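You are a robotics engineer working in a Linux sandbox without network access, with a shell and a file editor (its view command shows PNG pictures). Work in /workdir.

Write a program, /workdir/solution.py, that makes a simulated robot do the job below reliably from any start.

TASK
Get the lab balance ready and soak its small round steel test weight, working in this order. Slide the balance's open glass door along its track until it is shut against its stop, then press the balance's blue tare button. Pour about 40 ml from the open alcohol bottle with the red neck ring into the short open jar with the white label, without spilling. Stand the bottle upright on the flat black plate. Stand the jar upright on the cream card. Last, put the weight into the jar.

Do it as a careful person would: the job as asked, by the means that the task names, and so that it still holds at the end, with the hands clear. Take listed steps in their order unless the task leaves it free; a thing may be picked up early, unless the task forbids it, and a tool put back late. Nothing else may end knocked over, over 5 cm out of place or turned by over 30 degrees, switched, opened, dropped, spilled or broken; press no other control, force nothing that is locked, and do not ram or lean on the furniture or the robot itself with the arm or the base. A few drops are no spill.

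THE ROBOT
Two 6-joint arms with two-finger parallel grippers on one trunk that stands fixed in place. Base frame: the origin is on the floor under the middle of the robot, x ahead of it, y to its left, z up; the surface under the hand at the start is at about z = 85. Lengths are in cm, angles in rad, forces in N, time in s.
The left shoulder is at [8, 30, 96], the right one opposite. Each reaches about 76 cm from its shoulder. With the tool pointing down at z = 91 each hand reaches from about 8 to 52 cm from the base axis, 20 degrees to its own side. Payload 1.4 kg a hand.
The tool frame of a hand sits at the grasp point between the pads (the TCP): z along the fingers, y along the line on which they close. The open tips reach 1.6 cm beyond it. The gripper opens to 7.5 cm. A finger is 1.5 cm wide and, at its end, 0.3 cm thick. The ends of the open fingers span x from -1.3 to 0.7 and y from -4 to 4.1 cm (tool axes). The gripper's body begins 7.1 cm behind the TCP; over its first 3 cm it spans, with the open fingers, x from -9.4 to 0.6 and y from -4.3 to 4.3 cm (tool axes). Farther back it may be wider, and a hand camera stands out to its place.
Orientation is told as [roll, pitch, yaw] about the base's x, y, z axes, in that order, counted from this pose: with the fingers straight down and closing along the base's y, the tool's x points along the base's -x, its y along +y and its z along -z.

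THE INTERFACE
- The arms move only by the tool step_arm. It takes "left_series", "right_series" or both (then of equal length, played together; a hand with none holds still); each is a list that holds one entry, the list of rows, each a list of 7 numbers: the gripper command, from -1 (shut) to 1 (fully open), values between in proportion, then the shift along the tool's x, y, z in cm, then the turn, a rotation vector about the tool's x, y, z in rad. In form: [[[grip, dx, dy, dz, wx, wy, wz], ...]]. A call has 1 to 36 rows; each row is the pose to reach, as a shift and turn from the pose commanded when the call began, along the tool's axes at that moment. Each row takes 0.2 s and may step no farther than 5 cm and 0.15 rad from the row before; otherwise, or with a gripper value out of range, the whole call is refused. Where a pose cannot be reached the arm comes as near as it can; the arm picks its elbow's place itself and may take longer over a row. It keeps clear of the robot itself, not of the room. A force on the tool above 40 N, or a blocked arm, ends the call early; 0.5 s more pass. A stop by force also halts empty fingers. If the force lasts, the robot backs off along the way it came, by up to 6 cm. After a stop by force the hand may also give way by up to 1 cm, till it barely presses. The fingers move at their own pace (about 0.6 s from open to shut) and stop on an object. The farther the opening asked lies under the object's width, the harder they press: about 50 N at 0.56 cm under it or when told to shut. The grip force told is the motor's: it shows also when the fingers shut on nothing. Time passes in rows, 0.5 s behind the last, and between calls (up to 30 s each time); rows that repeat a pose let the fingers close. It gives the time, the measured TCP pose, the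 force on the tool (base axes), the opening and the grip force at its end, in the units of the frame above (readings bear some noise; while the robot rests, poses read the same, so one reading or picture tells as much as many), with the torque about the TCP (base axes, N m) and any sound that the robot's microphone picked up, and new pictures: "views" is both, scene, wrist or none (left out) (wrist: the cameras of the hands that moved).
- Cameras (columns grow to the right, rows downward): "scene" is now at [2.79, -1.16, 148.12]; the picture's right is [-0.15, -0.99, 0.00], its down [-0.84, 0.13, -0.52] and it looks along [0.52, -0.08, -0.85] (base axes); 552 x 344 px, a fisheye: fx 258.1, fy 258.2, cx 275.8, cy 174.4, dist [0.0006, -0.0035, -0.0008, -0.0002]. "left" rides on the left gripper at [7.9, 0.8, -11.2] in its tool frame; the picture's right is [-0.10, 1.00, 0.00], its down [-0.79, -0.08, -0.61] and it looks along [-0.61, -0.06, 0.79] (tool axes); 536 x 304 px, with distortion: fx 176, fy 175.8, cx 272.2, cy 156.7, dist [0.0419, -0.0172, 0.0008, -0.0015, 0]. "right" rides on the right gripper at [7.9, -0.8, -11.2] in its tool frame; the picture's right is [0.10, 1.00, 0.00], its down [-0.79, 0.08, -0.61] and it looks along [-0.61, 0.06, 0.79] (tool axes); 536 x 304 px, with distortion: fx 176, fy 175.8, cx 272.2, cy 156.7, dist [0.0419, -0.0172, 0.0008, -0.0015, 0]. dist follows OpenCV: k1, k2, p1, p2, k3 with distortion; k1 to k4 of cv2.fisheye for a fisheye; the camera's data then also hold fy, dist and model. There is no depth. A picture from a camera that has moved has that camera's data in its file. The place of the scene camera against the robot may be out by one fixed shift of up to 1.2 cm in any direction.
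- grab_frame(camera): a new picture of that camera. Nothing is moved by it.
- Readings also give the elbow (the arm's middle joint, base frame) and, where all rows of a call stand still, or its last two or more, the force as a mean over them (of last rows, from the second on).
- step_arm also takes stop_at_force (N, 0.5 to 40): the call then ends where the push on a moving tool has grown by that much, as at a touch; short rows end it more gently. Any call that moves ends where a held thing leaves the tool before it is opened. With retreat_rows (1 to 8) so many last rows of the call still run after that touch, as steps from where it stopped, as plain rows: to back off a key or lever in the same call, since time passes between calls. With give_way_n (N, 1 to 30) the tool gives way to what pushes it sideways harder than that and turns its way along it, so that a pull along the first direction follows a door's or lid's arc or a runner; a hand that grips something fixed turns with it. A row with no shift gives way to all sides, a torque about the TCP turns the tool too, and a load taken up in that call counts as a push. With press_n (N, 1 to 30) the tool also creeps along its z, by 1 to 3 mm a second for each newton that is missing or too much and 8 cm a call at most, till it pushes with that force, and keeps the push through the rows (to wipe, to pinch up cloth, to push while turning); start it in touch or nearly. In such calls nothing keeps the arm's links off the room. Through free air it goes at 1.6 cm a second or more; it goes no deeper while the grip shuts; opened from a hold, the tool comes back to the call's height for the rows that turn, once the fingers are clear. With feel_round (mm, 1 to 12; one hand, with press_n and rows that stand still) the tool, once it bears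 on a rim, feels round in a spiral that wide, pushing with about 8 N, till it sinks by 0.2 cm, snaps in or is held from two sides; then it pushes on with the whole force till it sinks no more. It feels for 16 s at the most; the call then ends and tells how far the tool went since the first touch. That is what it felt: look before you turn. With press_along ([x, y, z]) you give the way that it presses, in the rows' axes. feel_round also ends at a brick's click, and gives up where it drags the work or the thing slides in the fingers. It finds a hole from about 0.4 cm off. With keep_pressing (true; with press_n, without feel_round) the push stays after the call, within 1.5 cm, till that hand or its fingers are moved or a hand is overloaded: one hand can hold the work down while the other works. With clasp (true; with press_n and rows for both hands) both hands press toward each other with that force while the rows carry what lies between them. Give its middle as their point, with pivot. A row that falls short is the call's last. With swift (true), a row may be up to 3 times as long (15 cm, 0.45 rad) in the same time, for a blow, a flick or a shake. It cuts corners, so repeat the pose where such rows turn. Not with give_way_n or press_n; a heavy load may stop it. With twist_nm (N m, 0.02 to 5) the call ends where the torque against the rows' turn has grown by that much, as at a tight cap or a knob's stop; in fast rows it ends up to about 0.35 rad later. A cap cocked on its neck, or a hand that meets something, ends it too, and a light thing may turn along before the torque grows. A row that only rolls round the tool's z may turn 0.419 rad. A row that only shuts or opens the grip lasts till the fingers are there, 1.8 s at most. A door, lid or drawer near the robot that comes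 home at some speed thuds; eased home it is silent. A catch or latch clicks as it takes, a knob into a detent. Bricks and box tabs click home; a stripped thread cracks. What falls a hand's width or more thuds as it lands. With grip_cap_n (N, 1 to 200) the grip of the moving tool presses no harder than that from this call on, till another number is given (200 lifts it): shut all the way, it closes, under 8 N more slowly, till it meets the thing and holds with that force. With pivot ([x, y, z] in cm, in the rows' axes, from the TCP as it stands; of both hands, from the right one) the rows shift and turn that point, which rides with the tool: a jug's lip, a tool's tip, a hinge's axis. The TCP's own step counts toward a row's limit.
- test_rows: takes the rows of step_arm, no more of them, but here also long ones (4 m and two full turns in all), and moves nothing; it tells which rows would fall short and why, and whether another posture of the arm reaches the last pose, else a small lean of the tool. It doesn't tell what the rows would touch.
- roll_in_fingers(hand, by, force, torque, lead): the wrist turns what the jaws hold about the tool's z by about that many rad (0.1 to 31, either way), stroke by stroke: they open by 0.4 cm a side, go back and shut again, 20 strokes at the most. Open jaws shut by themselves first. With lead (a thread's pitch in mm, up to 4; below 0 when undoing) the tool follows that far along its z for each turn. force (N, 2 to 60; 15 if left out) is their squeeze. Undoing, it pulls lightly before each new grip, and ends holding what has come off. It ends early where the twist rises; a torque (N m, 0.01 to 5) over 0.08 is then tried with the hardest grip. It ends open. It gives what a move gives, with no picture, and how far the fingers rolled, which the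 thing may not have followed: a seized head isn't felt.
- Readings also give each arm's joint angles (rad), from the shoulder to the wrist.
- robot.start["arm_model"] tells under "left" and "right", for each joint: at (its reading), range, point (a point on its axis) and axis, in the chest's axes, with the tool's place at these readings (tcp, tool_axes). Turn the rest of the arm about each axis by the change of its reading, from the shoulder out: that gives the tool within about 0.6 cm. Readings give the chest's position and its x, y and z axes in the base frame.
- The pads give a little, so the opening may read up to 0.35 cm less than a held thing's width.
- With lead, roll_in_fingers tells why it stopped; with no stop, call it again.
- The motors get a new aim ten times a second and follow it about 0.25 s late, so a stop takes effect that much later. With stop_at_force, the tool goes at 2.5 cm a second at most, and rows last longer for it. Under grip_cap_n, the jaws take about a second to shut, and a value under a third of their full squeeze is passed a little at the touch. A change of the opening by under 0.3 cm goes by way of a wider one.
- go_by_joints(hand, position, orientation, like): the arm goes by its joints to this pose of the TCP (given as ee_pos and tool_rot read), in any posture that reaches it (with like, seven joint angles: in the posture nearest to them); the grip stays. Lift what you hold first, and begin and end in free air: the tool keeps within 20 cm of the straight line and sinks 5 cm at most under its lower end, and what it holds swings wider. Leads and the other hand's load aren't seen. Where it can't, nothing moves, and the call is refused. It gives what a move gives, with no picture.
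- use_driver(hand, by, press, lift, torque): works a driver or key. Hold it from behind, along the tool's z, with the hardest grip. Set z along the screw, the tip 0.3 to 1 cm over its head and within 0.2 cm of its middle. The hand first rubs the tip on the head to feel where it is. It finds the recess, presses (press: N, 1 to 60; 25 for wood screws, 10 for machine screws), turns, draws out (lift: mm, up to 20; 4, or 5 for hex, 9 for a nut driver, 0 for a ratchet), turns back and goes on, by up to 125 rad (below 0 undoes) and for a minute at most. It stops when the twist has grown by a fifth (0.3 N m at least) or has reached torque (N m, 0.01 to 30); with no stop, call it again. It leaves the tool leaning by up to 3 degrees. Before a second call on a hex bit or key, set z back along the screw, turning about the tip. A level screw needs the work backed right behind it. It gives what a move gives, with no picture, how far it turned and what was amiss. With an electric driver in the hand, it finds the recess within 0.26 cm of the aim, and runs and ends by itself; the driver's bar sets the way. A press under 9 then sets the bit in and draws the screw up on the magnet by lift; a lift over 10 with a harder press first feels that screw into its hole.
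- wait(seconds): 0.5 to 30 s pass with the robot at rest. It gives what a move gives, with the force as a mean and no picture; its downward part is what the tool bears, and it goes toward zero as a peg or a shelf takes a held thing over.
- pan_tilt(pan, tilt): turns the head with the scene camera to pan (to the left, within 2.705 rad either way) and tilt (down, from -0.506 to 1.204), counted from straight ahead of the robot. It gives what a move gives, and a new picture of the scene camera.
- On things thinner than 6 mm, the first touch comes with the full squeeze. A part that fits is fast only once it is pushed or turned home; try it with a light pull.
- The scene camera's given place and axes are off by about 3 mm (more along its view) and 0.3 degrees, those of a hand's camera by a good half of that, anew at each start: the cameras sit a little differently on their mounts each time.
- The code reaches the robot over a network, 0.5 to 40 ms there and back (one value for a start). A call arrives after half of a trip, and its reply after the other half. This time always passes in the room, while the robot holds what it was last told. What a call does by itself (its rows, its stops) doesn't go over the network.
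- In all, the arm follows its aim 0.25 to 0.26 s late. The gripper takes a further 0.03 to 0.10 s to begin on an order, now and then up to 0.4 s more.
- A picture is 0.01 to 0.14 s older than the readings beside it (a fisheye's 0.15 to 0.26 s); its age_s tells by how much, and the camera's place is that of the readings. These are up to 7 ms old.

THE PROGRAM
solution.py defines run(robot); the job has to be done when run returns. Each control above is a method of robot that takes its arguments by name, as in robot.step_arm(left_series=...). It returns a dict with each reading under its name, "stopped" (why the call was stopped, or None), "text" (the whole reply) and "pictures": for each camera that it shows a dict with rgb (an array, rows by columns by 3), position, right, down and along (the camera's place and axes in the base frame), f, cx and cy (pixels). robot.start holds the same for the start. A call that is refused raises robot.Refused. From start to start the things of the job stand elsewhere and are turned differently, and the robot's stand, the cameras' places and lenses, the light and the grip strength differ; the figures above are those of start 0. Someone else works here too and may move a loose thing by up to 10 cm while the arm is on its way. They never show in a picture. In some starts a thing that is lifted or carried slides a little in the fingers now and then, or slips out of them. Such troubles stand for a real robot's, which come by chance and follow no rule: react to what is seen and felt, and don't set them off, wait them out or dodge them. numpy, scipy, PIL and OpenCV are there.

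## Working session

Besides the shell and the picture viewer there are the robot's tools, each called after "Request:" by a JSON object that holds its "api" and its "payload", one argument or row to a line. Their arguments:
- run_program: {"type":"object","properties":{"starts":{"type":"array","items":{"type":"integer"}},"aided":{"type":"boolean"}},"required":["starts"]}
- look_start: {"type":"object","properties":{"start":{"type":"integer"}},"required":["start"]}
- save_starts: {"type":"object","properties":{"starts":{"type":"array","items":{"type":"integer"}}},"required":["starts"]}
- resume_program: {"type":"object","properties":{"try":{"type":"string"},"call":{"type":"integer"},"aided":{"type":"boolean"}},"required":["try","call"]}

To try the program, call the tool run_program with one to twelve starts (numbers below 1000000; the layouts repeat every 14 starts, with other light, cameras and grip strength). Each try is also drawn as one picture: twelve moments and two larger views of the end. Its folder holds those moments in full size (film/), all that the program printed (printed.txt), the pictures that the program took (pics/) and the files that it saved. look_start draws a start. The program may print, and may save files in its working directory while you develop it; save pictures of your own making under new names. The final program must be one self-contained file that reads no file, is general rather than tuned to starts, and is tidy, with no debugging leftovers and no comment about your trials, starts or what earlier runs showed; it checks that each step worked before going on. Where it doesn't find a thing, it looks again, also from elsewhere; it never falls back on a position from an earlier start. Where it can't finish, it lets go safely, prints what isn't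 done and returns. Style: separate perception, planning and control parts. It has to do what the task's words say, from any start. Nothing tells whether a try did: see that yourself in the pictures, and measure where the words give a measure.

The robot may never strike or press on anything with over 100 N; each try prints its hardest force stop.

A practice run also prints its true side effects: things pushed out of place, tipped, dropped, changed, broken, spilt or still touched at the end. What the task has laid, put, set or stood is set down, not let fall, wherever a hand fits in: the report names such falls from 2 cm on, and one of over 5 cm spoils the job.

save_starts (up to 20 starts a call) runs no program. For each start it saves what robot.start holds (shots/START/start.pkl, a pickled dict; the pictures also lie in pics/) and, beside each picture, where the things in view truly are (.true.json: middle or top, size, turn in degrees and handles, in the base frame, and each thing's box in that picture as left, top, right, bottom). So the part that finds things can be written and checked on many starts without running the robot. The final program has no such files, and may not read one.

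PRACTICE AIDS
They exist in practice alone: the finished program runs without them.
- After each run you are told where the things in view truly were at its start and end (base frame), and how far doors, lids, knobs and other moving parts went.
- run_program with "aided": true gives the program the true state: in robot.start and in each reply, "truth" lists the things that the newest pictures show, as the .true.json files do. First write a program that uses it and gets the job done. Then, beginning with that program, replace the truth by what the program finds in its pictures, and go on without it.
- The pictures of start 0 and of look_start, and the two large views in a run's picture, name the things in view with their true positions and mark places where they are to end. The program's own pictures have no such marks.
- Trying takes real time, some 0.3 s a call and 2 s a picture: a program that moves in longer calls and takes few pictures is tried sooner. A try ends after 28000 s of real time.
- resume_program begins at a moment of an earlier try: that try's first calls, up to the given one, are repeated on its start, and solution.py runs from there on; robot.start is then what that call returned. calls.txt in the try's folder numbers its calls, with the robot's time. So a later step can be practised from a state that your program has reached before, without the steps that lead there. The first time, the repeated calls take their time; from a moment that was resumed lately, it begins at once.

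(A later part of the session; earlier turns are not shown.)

```bash
cd /workdir && cat src/4_job.py
```

```text
# ======================================================================================
# The job
# ======================================================================================

class Dropped(Failed):
    """The held thing has left the fingers, or has slid down in them onto the bench."""


class Worker:
    """Looks, moves, takes and sets down, using the three parts above."""

    HEAD_TILT = 0.85
    EMPTY = 0.3
    CARRYING_STEP = 4.0

    def __init__(self, robot):
        self.link = Link(robot)
        chest = np.array(robot.start["chest position"])
        self.scene = Scene({side: Kinematics(robot.start["arm_model"][side], chest) for side in SIDES},
                           {side: self.link.pose(side) for side in SIDES})
        self.arms = {side: Arm(self.link, self.scene.arms[side]) for side in SIDES}
        self.pan, self.calibrated, self.newest = 0.0, set(), {}
        self.origin = self.last_hold = None

    @property
    def world(self):
        return World(self.scene)

    @property
    def planner(self):
        return Planner(self.world)

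    def place(self, name):
        return self.scene.thing(name).pose.p

    def hold(self, arm):
        """How this arm holds a thing, or None."""
        held = self.scene.held
        if held and held.side == arm.side:
            return Hold.of(held.name, self.scene.thing(held.name).pose, arm.pose)
        return None

    def check_hold(self):
        """Raise Dropped if the opening or the newest picture tells of a slip since the last check."""
        if self.scene.held:
            arm = self.arms[self.scene.held.side]
            hold = self.hold(arm)
            (opening, foot), self.last_hold = self.last_hold, (arm.opening, hold.foot)
            height = hold.height(arm.pose) if arm.pose.R[2] @ hold.axis > 0.93 else np.inf
            if (arm.opening < self.EMPTY or (opening - arm.opening > 0.4 and height < 4)
                    or (norm(hold.foot - foot) > 0.8 and height < 0.7)):
                raise Dropped(f"the {hold.name} slipped out of the fingers")

    def picture(self, source):
        self.check_hold()
        return Look(source, self.link.call("grab_frame", camera=source)["pictures"][source])

    def look(self, source):
        """Observe with a camera, unless that was done since the robot last moved."""
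        key = source, self.link.readings["time"]
        if key not in self.newest:
            self.newest = {key: self.picture(source)}
            self.scene.observe(self.newest[key])
            self.check_hold()
            self.scene.find_moved(self.newest[key])
        return self.newest[key]

    def head_pictures(self):
        """Pictures from the head's camera: straight at the bench first, then turned other ways."""
        for turn, tilt in ((0, 0), (-0.35, -0.1), (0.35, -0.1), (0, 0.2)):
            reply = self.link.call("pan_tilt", pan=self.pan + turn, tilt=self.HEAD_TILT + tilt)
            yield Look("scene", reply["pictures"]["scene"])

    def face_bench(self):
        if norm(np.array(self.link.readings["head pan, tilt"]) - (self.pan, self.HEAD_TILT)) > 0.05:
            self.link.call("pan_tilt", pan=self.pan, tilt=self.HEAD_TILT)

    def survey(self):
        """Take the hands up and out of the view, and find the things."""
        for arm in self.arms.values():
            start = level(arm.pose.p)
            arm.move(Pose(start + UP * (BENCH + 12.5), arm.pose.R),
                     Pose(start + (-10, 0, BENCH + 16), aim(0, 28 * DEG)), speed=18.0)
            arm.follow(sweep(arm.kinematics, arm.pose, parked(arm.kinematics)), speed=18.0)
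        self.pan = mat_bearing(next(self.head_pictures()).view)
        for look in self.head_pictures():
            self.scene.survey(look)
            if set(TEMPLATES) - set(self.scene.rests) <= {"beaker"}:
                break
        self.face_bench()
        if "balance" not in self.scene.rests:
            raise Failed("the balance cannot be found")

    def search(self, name):
        """Look for a thing all over the bench, with the head's camera and then with the hands'."""
        known = name in self.scene.rests
        around = self.place(name if known else "balance")
        for arm in self.arms.values():
            self.withdraw(arm, BENCH + 18)
        found = any(self.scene.find(look, name, around, radius)
                    for look in self.head_pictures() for radius in ((14.0, 35.0) if known else (80.0,)))
        self.face_bench()
        for arm in sorted(self.arms.values(), key=lambda arm: norm(arm.kinematics.base - around)):
            for pose in [] if found or self.hold(arm) else self.planner.lookouts(arm.side, around):
                self.travel(self.ready(arm.side), pose)
                look = self.look(arm.side)
                if self.scene.find(look, name, around, 25.0):
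                    return
        if not found:
            raise Failed(f"the {name} cannot be found")

    def confirm(self, name, arm=None):
        """Whether a thing is still in its place. If it is not, it is found anew."""
        if name not in self.scene.rests:
            self.search(name)
            return False
        before, looks = self.place(name), []
        for source in ([arm.side] if arm else []) + ["scene"]:
            looks.append(self.look(source))
            if looks[-1].seen[name]:
                break
        else:
            if arm and looks[0].seen[name] is False and self.scene.find(looks[0], name, before):
                self.scene.observe(looks[0])
            elif any(look.seen[name] is False for look in looks):
                self.search(name)
                return False
            else:
                self.scene.find(looks[-1], name, before, elsewhere=True)
        return norm(self.place(name) - before) < 1.5

    def inspect_weight(self):
        """See from near by whether the weight stands or lies, and which way."""
        for _ in range(3):
            plan = self.planner.near_look(self.place("weight"))
            if plan is None:
                raise Failed("the weight is out of reach")
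            arm = self.ready(plan.side)
            self.open_hand(arm, GRIPS["weight"][0])
            self.travel(arm, near_look_pose(self.place("weight"), plan.R))
            if self.scene.find(self.look(arm.side), "weight", self.place("weight"), 8.0):
                return
            self.search("weight")
        raise Failed("the weight cannot be seen from near by")

    def open_hand(self, arm, width):
        """Set the empty fingers to a width, drawing them back first if they would have little room."""
        if self.planner.room(arm.side, through(arm.pose, arm.pose), width).min() < 2 and width > arm.opening + 0.5:
            arm.move(self.planner.escape(arm.side, arm.pose, arm.opening), speed=8.0)
        arm.set_opening(width)

    def travel(self, arm, goal, watched=None, lowest=0.0):
        """Go to a pose by a free way; False if, seen from on the way, the watched thing has moved."""
        for _ in range(4):
            hold = self.hold(arm)
            path = self.planner.route(arm.side, arm.pose, goal, arm.opening, hold, lowest)
            if path is None:
                arm.move(self.planner.escape(arm.side, arm.pose, arm.opening, hold), speed=6.0)
                continue
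            to_go = lengths_along(path)[-1] - lengths_along(path)
            halts = [np.argmax(to_go < rest) for rest in (18, 8) if watched and to_go[0] > rest + 5]
            for first, last in zip([0] + halts, halts + [len(to_go)]):
                if first and not self.confirm(watched, arm):
                    return False
                part = at(path, slice(first, last + 1))
                arrived = self._carry(arm, part) if hold else arm.follow(part, 18.0, 0.7)
                if not arrived:
                    break
            if arrived or norm(arm.pose.p - goal.p) < 1.5:
                return True
        raise Failed(f"the {arm.side} hand cannot get to where it is needed")

    def _carry(self, arm, path):
        """Follow a path with a thing; a vessel goes in short steps, lest it slide down and be dragged unseen."""
        gone = lengths_along(path)
        steps = 1 if self.scene.held.name == "weight" else int(gone[-1] / self.CARRYING_STEP) + 1
        halts = sorted(set(np.searchsorted(gone, np.arange(1, steps) * gone[-1] / steps)) - {len(gone) - 1})
        for first, last in zip([0] + halts, halts + [len(gone)]):
            if first:
                self.look(arm.side)
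            arrived = arm.follow(at(path, slice(first, last + 1)), 8.0, 0.45)
            self.check_hold()
            if not arrived:
                return False
        return True

    def align(self, arm, goal, watched=None, tolerance=0.2):
        """Bring the tool to goal() by turns of moving and looking; False if the watched thing has moved."""
        for _ in range(3):
            arm.settle(goal(), 0.7 * tolerance, tries=3)
            if not watched:
                self.look(arm.side)
            elif not self.confirm(watched, arm):
                return False
            if norm(arm.pose.p - goal().p) < tolerance:
                break
        return norm(arm.pose.p - goal().p) < 3 * tolerance

    def _over_origin(self, arm, height):
        """The pose that has the held thing so high over the spot from which it was taken."""
        hold, (spot, R) = self.hold(arm), self.origin
        return hold.over(spot + height * UP, R if hold.name == "weight" else hold.upright(bearing(R[:, 2])))

    def withdraw(self, arm, lowest=0.0):
        """Take an arm out of the way: to where it waits, or with a thing to where that was taken."""
        goal = self._over_origin(arm, CARRYING_HEIGHT) if self.hold(arm) else parked(arm.kinematics)
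        if norm(arm.pose.p - goal.p) + 10 * norm(rotvec(arm.pose.R @ goal.R.T)) > 3:
            self.travel(arm, goal, lowest=0.0 if self.hold(arm) else lowest)

    def ready(self, side):
        """The arm of this side, with the other out of its way and its errors known."""
        arm = self.arms[side]
        for other in self.arms.values():
            if other is not arm and not self.hold(other):
                self.withdraw(other)
        if side not in self.calibrated:
            good = 0
            for pose in self.planner.lookouts(side, self.place("balance")):
                self.travel(arm, pose)
                good += self.scene.calibrate(self.picture(side))
                if good == 2:
                    break
            if not good:
                raise Failed(f"the {side} hand's camera does not show the things where they should be")
            self.calibrated.add(side)
        return arm

    def holding(self, name, *uses):
        """The arm that holds a thing, which is picked up first if need be, in a way that suits these uses."""
        for attempt in range(9):
            if self.scene.held:
                return self.arms[self.scene.held.side]
            if name == "weight" and (attempt or name in self.scene.handled):
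                self.inspect_weight()
            else:
                self.confirm(name)
            toppled = lies(self.scene.thing(name).pose)
            grasp = None if toppled else self.planner.take(name, uses)
            remedy = None if grasp else Planner.righting if toppled else Planner.fetching
            grasp = grasp or self.planner.take(name, [remedy])
            if grasp is None:
                raise Failed(f"no hand can take the {name} in a way that serves")
            arm = self.ready(grasp.side)
            self.open_hand(arm, GRIPS[name][0])
            if self.travel(arm, shifted(grasp.near, self.place(name) - grasp.foot), name):
                self._grip(arm, name, grasp)
            if remedy and self.scene.held:
                self._resettle(arm, remedy)
        raise Failed(f"the {name} could not be picked up")

    def _resettle(self, arm, remedy):
        """Set the held thing down as remedy(planner, side, hold) plans, so that it can be taken in a better way."""
        plan = remedy(self.planner, arm.side, self.hold(arm))
        if plan is not None:
            self.origin = Pose(plan.spot, plan.R)
        self.empty_hands()

    def _grip(self, arm, name, grasp):
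        """Slide the fingers round a thing, shut them and lift it; the hand goes back if that fails."""
        def goal(share):
            return shifted(between(grasp.near, grasp.pose, share), self.place(name) - grasp.foot)

        if not self.align(arm, partial(goal, 0), name, 0.4):
            return
        near = goal(0)
        if all(self.align(arm, partial(goal, share), name) for share in (0.5, 1)) and self._shut_on(arm, name):
            self.origin = Pose(level(self.place(name)) + BENCH * UP, arm.pose.R)
            self.scene.take(arm.side, name)
            self.last_hold = arm.opening, self.hold(arm).foot
            arm.move(shifted(arm.pose, CARRYING_HEIGHT * UP), speed=4.0, force=UP * LOADS[name])
            self.look(arm.side)
        elif norm(arm.pose.p - near.p) < 12:
            arm.move(near, speed=6.0)

    def _shut_on(self, arm, name):
        """Shut the fingers on a thing; False, with the fingers open again, if they do not stop at its width."""
        toppled = lies(self.scene.thing(name).pose)
        for _ in range(3):
            arm.set_opening(0, grip_cap_n=SQUEEZES[name])
            miss = arm.opening - (2 * SHAPES[name].radius if toppled else WIDTHS[name])
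            if -0.8 < miss < 0.45:
                return True
            arm.set_opening(GRIPS[name][0])
            if name != "weight" or toppled or miss < 0:
                break
            # The tips have met the weight's body instead of its head.
            arm.move(shifted(arm.pose, 0.25 * UP), speed=2.0)
        return False

    def set_down(self, arm, pose):
        """Lower the held thing, which pose(height) has so high over its place; let go and draw the hand back."""
        name = self.scene.held.name
        self.align(arm, partial(pose, 0.7), tolerance=0.25)
        for depth in (0.2, 0.6, 1.2):
            arm.move(pose(-depth), speed=2.0, force=(0, 0, 0))
            self.look(arm.side)
            if arm.pose.p[2] < pose(0.3).p[2]:
                break
        self.scene.release(0.25, self.hold(arm).height(pose(0)))
        arm.move(arm.pose, fresh=True)
        arm.set_opening(GRIPS[name][0])
        arm.move(backed_off(name, shifted(arm.pose, 0.2 * UP)), speed=5.0)

    def empty_hands(self):
        """Put what is held back where it was taken."""
        self.check_hold()
        if self.scene.held:
            arm = self.arms[self.scene.held.side]
            self.withdraw(arm)
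            self.set_down(arm, partial(self._over_origin, arm))

    def recover(self):
        """After a slip: let go of the thing, draw the hand back and find the thing again."""
        arm, name = self.arms[self.scene.held.side], self.scene.held.name
        self.scene.release(1.5)
        if arm.opening > self.EMPTY:
            arm.move(arm.pose, force=(0, 0, 0), fresh=True)
            arm.set_opening(GRIPS[name][0])
        clear = shifted(arm.pose, 6 * UP) if name == "weight" else backed_off(name, arm.pose)
        for _ in range(3):
            if arm.move(clear, speed=5.0, force=(0, 0, 0), fresh=True):
                break
        self.search(name)

    def persist(self, step):
        """Do a step, beginning it anew after each slip."""
        for _ in range(5):
            try:
                return step()
            except Dropped:
                self.recover()
        raise Failed("things keep slipping out of the fingers")

    def stand_down(self):
        """Set down what is held, and take both hands clear of the bench."""
        self.empty_hands()
        for arm in self.arms.values():
            self.withdraw(arm)


class Job(Worker):
    """The steps of the task. Each checks its result, tries again if need be, and raises Failed at last."""

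    def shut_door(self):
        for _ in range(4):
            plan = self.planner.door()
            if plan is None:
                raise Failed("no hand reaches the door's knob")
            arm = self.ready(plan.side)
            if self._push_door(arm, plan.R):
                return
        raise Failed("the door does not stay shut")

    def _push_door(self, arm, R):
        def pose(behind, out):
            """Behind the knob as it stands now."""
            return behind_knob(self.world.balance, R, self.world.balance.gap + behind, out)

        def at_stop(short, out=0.0):
            return behind_knob(self.world.balance, R, short, out)

        arm.set_opening(3.0)
        self.travel(arm, pose(1.2, 6))
        self.align(arm, partial(pose, 1.2, 5), tolerance=0.6)
        self.align(arm, partial(pose, 1.2, 2.5), tolerance=0.3)
        arm.set_opening(0)
        self.align(arm, partial(pose, 1.2, 0))
        along = self.world.balance.axes[:, 0]
        if self.world.balance.gap > 2.5:
            arm.move(at_stop(2.0), speed=4.0)
            self.scene.expect_gap((at_stop(0).p - arm.pose.p) @ along, 0.4)
            self.look(arm.side)
        arm.move(at_stop(0.8), speed=1.0)
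        arm.move(at_stop(-0.2), speed=0.35)
        arm.move(at_stop(-0.2), speed=0.4, force=2.5 * along)
        short = (at_stop(0).p - arm.pose.p) @ along
        stopped = abs(short) < 0.7
        self.scene.expect_gap(0, 0.3 if stopped else 3.0)
        arm.move(at_stop(short + 0.3), speed=3.0, force=(0, 0, 0), fresh=True)
        arm.move(at_stop(short + 1.0, 0.2), at_stop(short + 1.2, 5), speed=5.0)
        arm.set_opening(3.0)
        for source in (arm.side, "scene"):
            if self.look(source).seen.get("knob"):
                return stopped and self.world.balance.gap < 0.4
        self.scene.expect_gap(Balance.TRACK / 2, 3.0)
        self.withdraw(arm)
        return self.look("scene").seen.get("knob") and self.world.balance.gap < 0.4

    def tare(self):
        for force in (4.5, 5.5, 6.5, 8.0):
            plan = self.planner.button()
            if plan is None:
                raise Failed("no hand reaches the tare button")
            if self._press_button(self.ready(plan.side), plan.R, force):
                return
        raise Failed("the tare button does not click")

    def _press_button(self, arm, R, force):
        def pose(height):
            return over_button(self.world.balance, R, height)

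        normal = self.world.balance.axes @ Balance.PANEL_NORMAL
        arm.set_opening(3.0)
        self.travel(arm, pose(4))
        self.align(arm, partial(pose, 4), tolerance=0.6)
        self.align(arm, partial(pose, 2), tolerance=0.25)
        arm.set_opening(0)
        aligned, clicks = self.align(arm, partial(pose, 0.9), tolerance=0.17), self.link.clicks
        if aligned:
            arm.move(pose(-0.2), speed=1.5)
            arm.move(pose(-0.2), speed=2.0, force=-force * normal)
            arm.move(pose(0.3), speed=4.0, force=(0, 0, 0), fresh=True)
        arm.move(pose(4), speed=6.0)
        return self.link.clicks > clicks

    def pour(self):
        self.confirm("jar")
        self.confirm("plate")
        for _ in range(6):
            arm = self.holding("bottle", Planner.pour, Planner.placing)
            hold = self.hold(arm)
            plan = self._holds_well(arm, hold) and self.planner.pour(arm.side, hold)
            if not plan:
                self.empty_hands()
            elif self.travel(arm, plan.pose(hold, self.place("jar"), 0.0), "jar"):
                poured, jar = self._pour_out(arm, plan, hold)
                if self._tilt() > 10 * DEG:
                    self._tip(arm, plan, jar, 0.0, 0.5)
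                if poured:
                    return
        raise Failed("the bottle's lip could not be brought over the jar")

    def _holds_well(self, arm, planned):
        """Whether the fingers still have the bottle by its belly, about as it was planned for."""
        hold = self.hold(arm)
        return (arm.opening > WIDTHS["bottle"] - 0.6 and -hold.foot @ hold.axis < 9.6
                and norm(hold.foot - planned.foot) < 1.2)

    def _tilt(self):
        return np.arccos(self.scene.thing("bottle").pose.R[2, 2].clip(-1, 1))

    def _tip(self, arm, plan, jar, tilt, spin):
        path = plan.pose(self.hold(arm), jar, np.linspace(self._tilt(), tilt, 16))
        arm.follow(blended(arm.pose, path), 6.0, spin)

    def _pour_out(self, arm, plan, planned):
        """Tip the bottle until it can keep no more than is to stay in it. Tells whether it did, and over what place."""
        def pose(tilt):
            return plan.pose(self.hold(arm), self.place("jar"), tilt)

        for tilt, tolerance in ((0, 0.8), (35, 0.6), (55, 0.35), (71, 0.2)):
            jar = self.place("jar")
            self._tip(arm, plan, jar, tilt * DEG, 0.35)
            if not (self.align(arm, partial(pose, tilt * DEG), "jar", tolerance) and self._holds_well(arm, planned)):
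                return False, jar
        goal = FIRST_DROP + AMOUNT / POURED_PER_TILT
        for _ in range(6):
            self._tip(arm, plan, self.place("jar"), min(goal, max(self._tilt() + 3 * DEG, FIRST_DROP + 2 * DEG)), 0.05)
            self.look(arm.side)
            if self._tilt() > goal - 0.3 * DEG:
                self.link.call("wait", seconds=4.0)
                self.look(arm.side)
                if self._tilt() > goal - 0.5 * DEG:
                    break
        poured = (self._tilt() - FIRST_DROP) * POURED_PER_TILT
        if abs(poured - AMOUNT) > 10:
            print(f"About {poured:.0f} ml were poured, not {AMOUNT:.0f}.")
        return True, self.place("jar")

    def stand(self, name):
        """Stand a thing on the middle of its support."""
        support = SUPPORTS[name]
        for _ in range(6):
            self.confirm(support)
            if not self.scene.held and self.confirm(name) and self._stands(name):
                return
            arm = self.holding(name, Planner.placing)
            plan = self.planner.placing(arm.side, self.hold(arm))
            if plan is None:
                self.empty_hands()
                continue

            def pose(height):
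                return self.hold(arm).standing(self.world.top(support) + height * UP, plan.heading)

            above = partial(pose, CARRYING_HEIGHT)
            if self.travel(arm, above(), support) and self.align(arm, above, support, 0.4):
                self.set_down(arm, pose)
                if self.confirm(name, arm) and self._stands(name):
                    return
        raise Failed(f"the {name} does not stand on the {support}")

    def _stands(self, name):
        off = within(self.scene.thing(SUPPORTS[name]).pose, self.place(name))[:2]
        return (abs(off) < np.array(FLATS[SUPPORTS[name]][:2]) / 2 - SHAPES[name].radius + 0.8).all()

    def soak(self):
        for _ in range(5):
            if not self._stands("jar"):
                self.empty_hands()
                self.stand("jar")
            arm = self.holding("weight", Planner.dipping)
            plan = self.planner.dipping(arm.side, self.hold(arm))
            if plan is None:
                self.empty_hands()
            elif self._dip(arm, plan):
                return
        raise Failed("the weight could not be lowered into the jar")

    def _dip(self, arm, plan):
        """Carry the weight low to the jar, lift it over the rim, lower it as far as the fingers fit, and let go."""
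        def pose(share):
            return between(*plan.poses(self.hold(arm), self.place("jar")), share)

        beside = self.hold(arm).over(self.place("jar") - 7 * unit(level(plan.R[:, 2])) + CARRYING_HEIGHT * UP, plan.R)
        if self.planner.room(arm.side, through(beside, beside), arm.opening, self.hold(arm)).min() > 1.5:
            if not (self.travel(arm, beside, "jar") and self.confirm("jar", arm)):
                return False
        self.travel(arm, pose(0))
        above = pose(0)
        try:
            inside = all(self.align(arm, partial(pose, share), "jar", 0.18) for share in (0, 0.25, 0.65, 1))
        except Dropped:
            # From over the mouth, it can only have fallen into the jar.
            inside = norm(level(self.place("weight") - self.place("jar"))) < 1
            if not inside:
                raise
        if inside:
            self._let_go_in_jar(arm)
        if norm(level(arm.pose.p - above.p)) < 3:
            arm.move(Pose(level(arm.pose.p) + UP * above.p[2], arm.pose.R), speed=4.0)
        return inside

    def _let_go_in_jar(self, arm):
        """Open no wider than needed and shut again, so that the fingers do not catch in the mouth."""
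        self.scene.forget("weight")
        for wider in (0.4, 0.7, 1.0):
            arm.set_opening(WIDTHS["weight"] + wider)
            arm.set_opening(0)
            if arm.opening < self.EMPTY:
                return
        raise Failed("the weight sticks to the fingers")

    def review(self):
        """With the hands clear, see that the bottle and the jar are still where they belong."""
        self.stand_down()
        for name in SUPPORTS:
            self.confirm(name)
            if not self._stands(name):
                self.stand(name)


def run(robot):
    job = Job(robot)
    steps = [("find the things", job.survey), ("shut the door", job.shut_door), ("tare the balance", job.tare),
             ("pour the alcohol", job.pour), ("stand the bottle on the plate", partial(job.stand, "bottle")),
             ("stand the jar on the card", partial(job.stand, "jar")), ("put the weight into the jar", job.soak),
             ("check the result", job.review)]
    try:
        while steps:
            job.persist(steps[0][1])
            steps.pop(0)
    except Exception as failure:
        print(f"Stopped, as {failure}. Not done: {'; '.join(name for name, _ in steps)}.")
    try:
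        job.persist(job.stand_down)
    except Exception as failure:
        print(f"The hands may not be clear, as {failure}.")
```

```bash
cd /workdir && cat src/3_control.py src/2a_model.py
```

```text
# ======================================================================================
# Control
# ======================================================================================

class Link:
    """The robot's calls, with the newest readings kept and the clicks that were heard counted."""

    def __init__(self, robot):
        self.robot, self.readings, self.clicks = robot, robot.start, 0

    def call(self, tool, **arguments):
        try:
            reply = getattr(self.robot, tool)(**arguments)
        except self.robot.Refused as refusal:
            raise Failed(f"the robot refused {tool}: {refusal}")
        if "left_ee_pos" in reply:
            self.readings = reply
        self.clicks += "click" in reply["text"]
        return reply

    def pose(self, side):
        R = Rotation.from_euler("xyz", self.readings[side + "_tool_rot"]).as_matrix() @ FINGERS_DOWN
        return Pose(np.array(self.readings[side + "_ee_pos"], float), R)


def paced(path, speed, spin, extra=0.0):
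    """Split a path, counted extra cm longer, into calls of poses 0.2 s apart that start and end gently."""
    turns = rotvec(path.R[1:] @ np.swapaxes(path.R[:-1], 1, 2))
    rows = np.maximum((norm(np.diff(path.p, axis=0)) + extra / len(turns)) / speed, norm(turns) / spin) / 0.2
    rows = np.r_[0, np.cumsum(rows + 1e-6)]
    ends = np.linspace(0, rows[-1], int(rows[-1] / 27) + 2)
    for low, high in zip(ends, ends[1:]):
        count = int(np.ceil(high - low)) + 2
        pace = np.r_[np.minimum(np.minimum(np.arange(count) + 1, count - np.arange(count)), 3), 0]
        index = np.interp(low + (high - low) * np.cumsum(pace) / pace.sum(), rows, np.arange(len(rows)))
        whole = np.minimum(index.astype(int), len(turns) - 1)
        part = (index - whole)[:, None]
        yield Pose(path.p[whole] + part * (path.p[whole + 1] - path.p[whole]),
                   rot(part * turns[whole]) @ path.R[whole])


class Arm:
    """Moves one arm to true poses. Its joints are springs with friction, so the commands lead them."""

    STIFFNESS = np.array([8000, 8000, 8000, 1000, 1000, 1000.0])
    PLAY = np.array([0.24, 0.2, 0.3, 0.42, 0.34, 0.27]) * DEG
    MOST_TRIM = np.array([0.7, 1.2, 1.2, 2.0, 1.0, 1.0]) * DEG

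    def __init__(self, link, true):
        self.link, self.true, self.side, self.kinematics = link, true, true.side, true.kinematics
        self.command, self.grip, self.force = true.reading, 1.0, np.zeros(3)

    @property
    def pose(self):
        return self.true.tool().pose

    @property
    def opening(self):
        return self.true.opening

    def _lead(self, q, force):
        """By how much the joints' commands must lead for the tool to exert this force."""
        tool, points, axes = self.kinematics.forward(q)
        return np.cross(axes, tool.p - points) @ force / self.STIFFNESS

    def _play(self, q):
        """By how much the commands must lead for the joints to move; the shoulder's friction grows with its load."""
        reach = norm(level(carried(self.kinematics.forward(q)[0], TrueArm.HAND_MIDDLE) - self.kinematics.base))
        return self.PLAY + np.eye(6)[1] * 0.019 * DEG * max(reach - self.kinematics.shoulder[0] - 22, 0)

    def _led(self, reading, lead):
        """The command that is ahead of a reading by these joint angles."""
        q = self.kinematics.joints(reading)
        led = np.clip(q + lead, *(self.kinematics.limits.T + [[0.02], [-0.02]]))
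        plain, ahead = self.kinematics.forward(q)[0], self.kinematics.forward(led)[0]
        return Pose(reading.p + ahead.p - plain.p, ahead.R @ plain.R.T @ reading.R)

    def _trim(self):
        """How far the joints' commands are ahead of their readings, beyond what the force needs."""
        q = self.kinematics.joints(self.true.reading)
        return self.kinematics.joints(self.command) - q - self._lead(q, self.force)

    def _send(self, poses, **options):
        """Play commanded poses; False if the robot ended the call early."""
        steps = through(self.command, *poses, spacing=4.8, turn=0.145)
        for first in range(1, len(steps.p), 36):
            part, (p, R) = at(steps, slice(first, first + 36)), self.command
            rows = np.c_[np.full(len(part.p), self.grip), (part.p - p) @ R, rotvec(R.T @ part.R)]
            reply = self.link.call("step_arm", **{self.side + "_series": [rows.tolist()]}, **options)
            ended = reply["stopped"] or "out of reach" in reply["text"]
            if ended:
                self.link.call("wait", seconds=0.6)
            self.true.note(self.link.pose(self.side), self.link.readings[self.side + "_opening"])
            if ended:
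                self.command, self.force = self.true.reading, np.zeros(3)
                return False
            self.command = at(part, -1)
        return True

    def follow(self, path, speed=15.0, spin=0.6, force=None, fresh=False):
        """Move along a path, the tool's push changing to force on the way. fresh forgets the trim."""
        force = self.force if force is None else np.array(force, float)
        for poses in paced(path, speed, spin, norm(force - self.force) / 1.5):
            q, trim = self.kinematics.joints(self.true.reading), self._trim()
            most = self._play(q)
            play = np.clip(trim, -most, most)
            trim = np.clip(0 if fresh else 0.8 * (trim - play), -self.MOST_TRIM, self.MOST_TRIM)
            commands = []
            for p, R, push in zip(poses.p, poses.R, np.linspace(self.force, force, len(poses.p) + 1)[1:]):
                reading = self.true.reading_for(Pose(p, R))
                goal = self.kinematics.joints(reading)
                most = self._play(goal)
                play, q = np.clip(play + 6 * (goal - q), -most, most), goal
                commands.append(self._led(reading, play + trim + self._lead(q, push)))
            self.force = force
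            if not self._send(commands):
                return False
        return True

    def move(self, *poses, **how):
        return self.follow(through(self.pose, *poses), **how)

    def settle(self, goal, tolerance=0.15, tries=4):
        """In free air, correct until the tool is at goal; gives the distance that is left."""
        for _ in range(tries):
            if norm(self.pose.p - goal.p) < tolerance and norm(rotvec(self.pose.R @ goal.R.T)) < tolerance * 4 * DEG:
                break
            self.move(goal, speed=5.0, spin=0.3)
        return norm(self.pose.p - goal.p)

    def set_opening(self, width, **options):
        grip = float(np.clip(2 * width / OPEN - 1, -1, 1))
        if grip > self.grip and norm(rotvec(self.command.R @ self.true.reading.R.T)) > 2 * DEG:
            # A strained arm would spring when the fingers open.
            self.force = np.zeros(3)
            self._send([self.true.reading] * 3)
        if grip != self.grip:
            self.grip = grip
            self._send([self.command] * 4, **options)




# ======================================================================================
# Planning
# ======================================================================================

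class Kinematics:
    """Closed-form kinematics of one arm: a turret, three parallel joints, and two in the wrist."""

    def __init__(self, model, chest):
        moving = [i for i, (low, high) in enumerate(model["range"]) if high > low]
        self.rest, self.limits, points, axes = (
            np.array(model[key], float)[moving] for key in ("at", "range", "point", "axis"))
        self.points, self.axes = points + chest, unit(axes)
        self.tool = Pose(np.array(model["tcp"]) + chest, rot(rotvec(np.array(model["tool_axes"]).T)))
        self.base = self.points[0]
        wrist = self.points[5] + self.axes[5] * ((self.points[4] - self.points[5]) @ self.axes[5])
        self.wrist = self.tool.R.T @ (wrist - self.tool.p)
        chain = np.vstack([self.points[1:4], wrist])
        plane = np.stack([(chain - self.base) @ np.cross(self.axes[1], UP), chain[:, 2]], -1)
        self.shoulder, self.links = plane[0], norm(np.diff(plane, axis=0))
        fingers = self.tool.R[:, 2]
        self.signs = np.round([self.axes[0] @ UP, -1, -1, -1,
                               self.axes[4] @ np.cross(fingers, self.axes[1]), self.axes[5] @ fingers])
        self.zero = self.rest - self.signs * self._solve(self.tool)[0]

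    def _solve(self, pose):
        wrist = pose.p + pose.R @ self.wrist
        out = unit(level(wrist - self.base))
        fingers = pose.R[..., 2]
        sideways = np.arcsin(np.clip((fingers * np.cross(UP, out)).sum(-1), -1, 1))
        hand = np.arctan2(fingers[..., 2], (fingers * out).sum(-1))
        upper, fore, last = self.links
        dr = norm(level(wrist - self.base)) - last * np.cos(hand) - self.shoulder[0]
        dz = wrist[..., 2] - last * np.sin(hand) - self.shoulder[1]
        bend = np.arccos(np.clip((dr ** 2 + dz ** 2 - upper ** 2 - fore ** 2) / (2 * upper * fore), -1, 1))
        rise = np.arctan2(dz, dr) + np.arctan2(fore * np.sin(bend), upper + fore * np.cos(bend))
        back = np.cos(hand)[..., None] * UP - np.sin(hand)[..., None] * out
        roll = np.arctan2((pose.R[..., 1] * back).sum(-1), -(pose.R[..., 0] * back).sum(-1))
        angles = np.stack([np.arctan2(out[..., 1], out[..., 0]), rise, -bend,
                           hand - rise + bend, sideways, roll], -1)
        shoulder = level(self.base) + self.shoulder[0] * out + self.shoulder[1] * UP
        elbow = shoulder + upper * (np.cos(rise)[..., None] * out + np.sin(rise)[..., None] * UP)
        knuckle = shoulder + dr[..., None] * out + dz[..., None] * UP
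        links = [elbow + s * (knuckle - elbow) for s in (0, 0.25, 0.5, 0.75, 1)]
        links += [(knuckle + wrist) / 2, wrist + 6 * back]
        return angles, np.stack(links, -2)

    def joints(self, pose):
        return self.zero + self.signs * self._solve(pose)[0]

    def posture(self, pose, offsets=0):
        """How far the joints' readings stay from their ends, and the middles of balls that fill the links."""
        angles, links = self._solve(pose)
        q = self.zero + self.signs * angles - offsets
        slack = np.minimum(q - self.limits[:, 0], self.limits[:, 1] - q).min(-1)
        return np.minimum(slack, -angles[..., 2] - 0.15), links

    def forward(self, q):
        """The tool's pose at these joint angles, with a point on each joint's axis and that axis."""
        R, t, points, axes = np.eye(3), np.zeros(3), [], []
        for point, axis, angle in zip(self.points, self.axes, q - self.rest):
            points.append(R @ point + t)
            axes.append(R @ axis)
            step = cv2.Rodrigues(axis * angle)[0]
            R, t = R @ step, R @ (point - step @ point) + t
        return Pose(R @ self.tool.p + t, R @ self.tool.R), np.array(points), np.array(axes)

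    def heading_to(self, point):
        return bearing(point - self.base)


LINK_RADIUS = 3.7
# Sections of a finger along the tool's z: z, x of its back edge, thickness in front and at the back.
FINGER = [(1.6, -0.6, 0.2, 0.2), (0.6, -1.5, 0.4, 0.3), (-0.6, -2.6, 0.65, 0.5), (-2.0, -3.9, 1.15, 0.8),
          (-3.2, -5.0, 1.65, 1.0), (-4.5, -7.0, 2.2, 1.3), (-5.6, -9.7, 2.5, 1.5), (-7.0, -9.7, 2.5, 1.5)]
FINGER_FRONT = 0.65
PALM = [(x, y, z, 0.0) for x in (-9.9, -6.3, -2.7, 0.9) for y in (-4.3, 0, 4.3) for z in (-6.5, -8.5)]
MOTORS = [(-4.4, 0, -11, 3), (-4.4, 0, -15, 3), (-4.4, 0, -19, 3), (-8, 0, -10, 1.8)]
CAMERA_STALK = [(1, 0, -12.2, 0.6), (3.2, 0, -12.2, 0.7), (5.4, 0, -12, 0.9), (8.7, 0, -11.7, 2.0)]


def finger_balls(opening, sides=(-1, 1), sections=FINGER):
    balls = []
    for (z, back, front_thickness, back_thickness), side in product(sections, sides):
        for s in (0, 0.5, 1):
            x = FINGER_FRONT + s * (back - FINGER_FRONT)
            thickness = front_thickness + s * (back_thickness - front_thickness)
            balls.append((x, side * (opening / 2 + thickness), z, 0.0))
        balls.append((back, side * opening / 2, z, 0.0))
    return np.array(balls)


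def hand_balls(opening):
    """Balls (x, y, z, radius) in the tool's frame that stand for the hand."""
    return np.vstack([finger_balls(opening), PALM, MOTORS, CAMERA_STALK])


def mouth_fit(hold, opening, R, radius):
    """How deep a held thing can hang in a round mouth, and the middle of that mouth from the TCP."""
    sections = ndimage.zoom(np.array(FINGER), (5, 1), order=1)
    points, fit = np.vstack([finger_balls(opening, sections=sections), hold.balls()])[:, :3] @ R.T, None
    for depth in np.arange(0.5, SHAPES["jar"].height - 0.6, 0.125):
        middle, needed = cv2.minEnclosingCircle(np.float32(points[points[:, 2] < points[:, 2].min() + depth, :2]))
        if needed > radius and fit:
            break
        fit = depth, np.r_[middle, points[:, 2].min() + depth]
    return fit


class Hold(namedtuple("Hold", "name foot axis")):
    """A thing in the fingers: the middle of its foot and its axis, in the tool's frame."""

    @classmethod
    def of(cls, name, thing, tool):
        return cls(name, within(tool, thing.p), thing.R[:, 2] @ tool.R)

    def balls(self):
        rings = [circle(radius, z, 12) for radius, z in SHAPES[self.name].profile]
        rings.append(circle(SHAPES[self.name].radius, 0.35 * SHAPES[self.name].height, 12))
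        points = self.foot + np.vstack(rings) @ swing(UP, self.axis).T
        return np.c_[points, np.zeros(len(points))]

    def height(self, tool):
        """How high its lowest point is over the bench when the tool has this pose."""
        return carried(tool, self.balls()[:, :3])[:, 2].min() - BENCH

    def upright(self, heading):
        """Tool axes that hold the thing upright with the fingers toward this heading."""
        R = swing(self.axis, UP)
        return rot(UP * (heading - bearing(np.cross(R[:, 1], UP)))) @ R

    def over(self, spot, R):
        """The pose with these tool axes that has the thing's middle over a spot and its lowest point level with it."""
        middle = R @ (self.foot + self.axis * SHAPES[self.name].height / 2)
        return Pose(spot - level(middle) - UP * (R[..., 2, :] @ self.balls()[:, :3].T).min(-1)[..., None], R)

    def standing(self, foot, heading):
        return self.over(foot, self.upright(heading))


def box_distance(points, low, high):
    d = np.maximum(np.array(low) - points, points - np.array(high))
    return norm(np.maximum(d, 0)) + np.minimum(d.max(-1), 0)


class World:
    """What the scene holds at one moment, as the planner needs it."""

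    def __init__(self, scene):
        self.balance = Balance(*scene.belief["balance"], scene.belief["gap"][0])
        self.things = {name: scene.thing(name).pose for name in scene.rests}
        self.obstacles = set(scene.resting()) & set(SHAPES)
        self.bench, self.clutter = scene.bench, scene.clutter
        self.kinematics = {side: arm.kinematics for side, arm in scene.arms.items()}
        self.offsets = {side: scene.belief[side, "offsets"] for side in SIDES}

    def top(self, name):
        """The middle of a flat thing's upper face."""
        return self.things[name].p + UP * FLATS[name][2]

    def free_spots(self, name):
        """Places on the mat round a thing that are clear of the mat's edge and of the other things."""
        spots = bench_grid(self.things[name].p, 18, 3.0)
        gaps = [self.distance(spots + 2 * UP, (name,)), self.clutter.distance(spots + 2 * UP)]
        gaps += [norm(spots - self.things[flat].p) - 2 for flat in set(FLATS) & set(self.things)]
        return spots[self.bench.holds(spots, -4) & (np.min(gaps, 0) > 6)]

    def distance(self, points, skip=()):
        """From each point to the nearest known obstacle above the bench."""
        distances = [np.full(points.shape[:-1], 50.0)]
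        if "balance" not in skip:
            q = self.balance.local(points)
            panel = (q - Balance.BUTTON) @ Balance.PANEL_NORMAL + 0.25
            distances += [box_distance(q, (-16.6, -10.6, 0), (6.5, 10.6, 31)),
                          np.maximum(box_distance(q, (5, -10.3, 0), (16.8, 10.3, 8)), panel),
                          box_distance(q, (-11.2 - self.balance.gap, 9.6, 8), (0, 10.5, 30))]
            if "knob" not in skip:
                distances.append(norm(points - self.balance.knob()) - 1.0)
        for name in self.obstacles - set(skip):
            q = within(self.things[name], points)
            out, over = norm(q[..., :2]) - SHAPES[name].radius_at(q[..., 2]), q[..., 2] - SHAPES[name].height
            distances.append(np.where((out > 0) & (over > 0), np.hypot(out, over), np.maximum(out, over)))
        return np.min(distances, 0)
```

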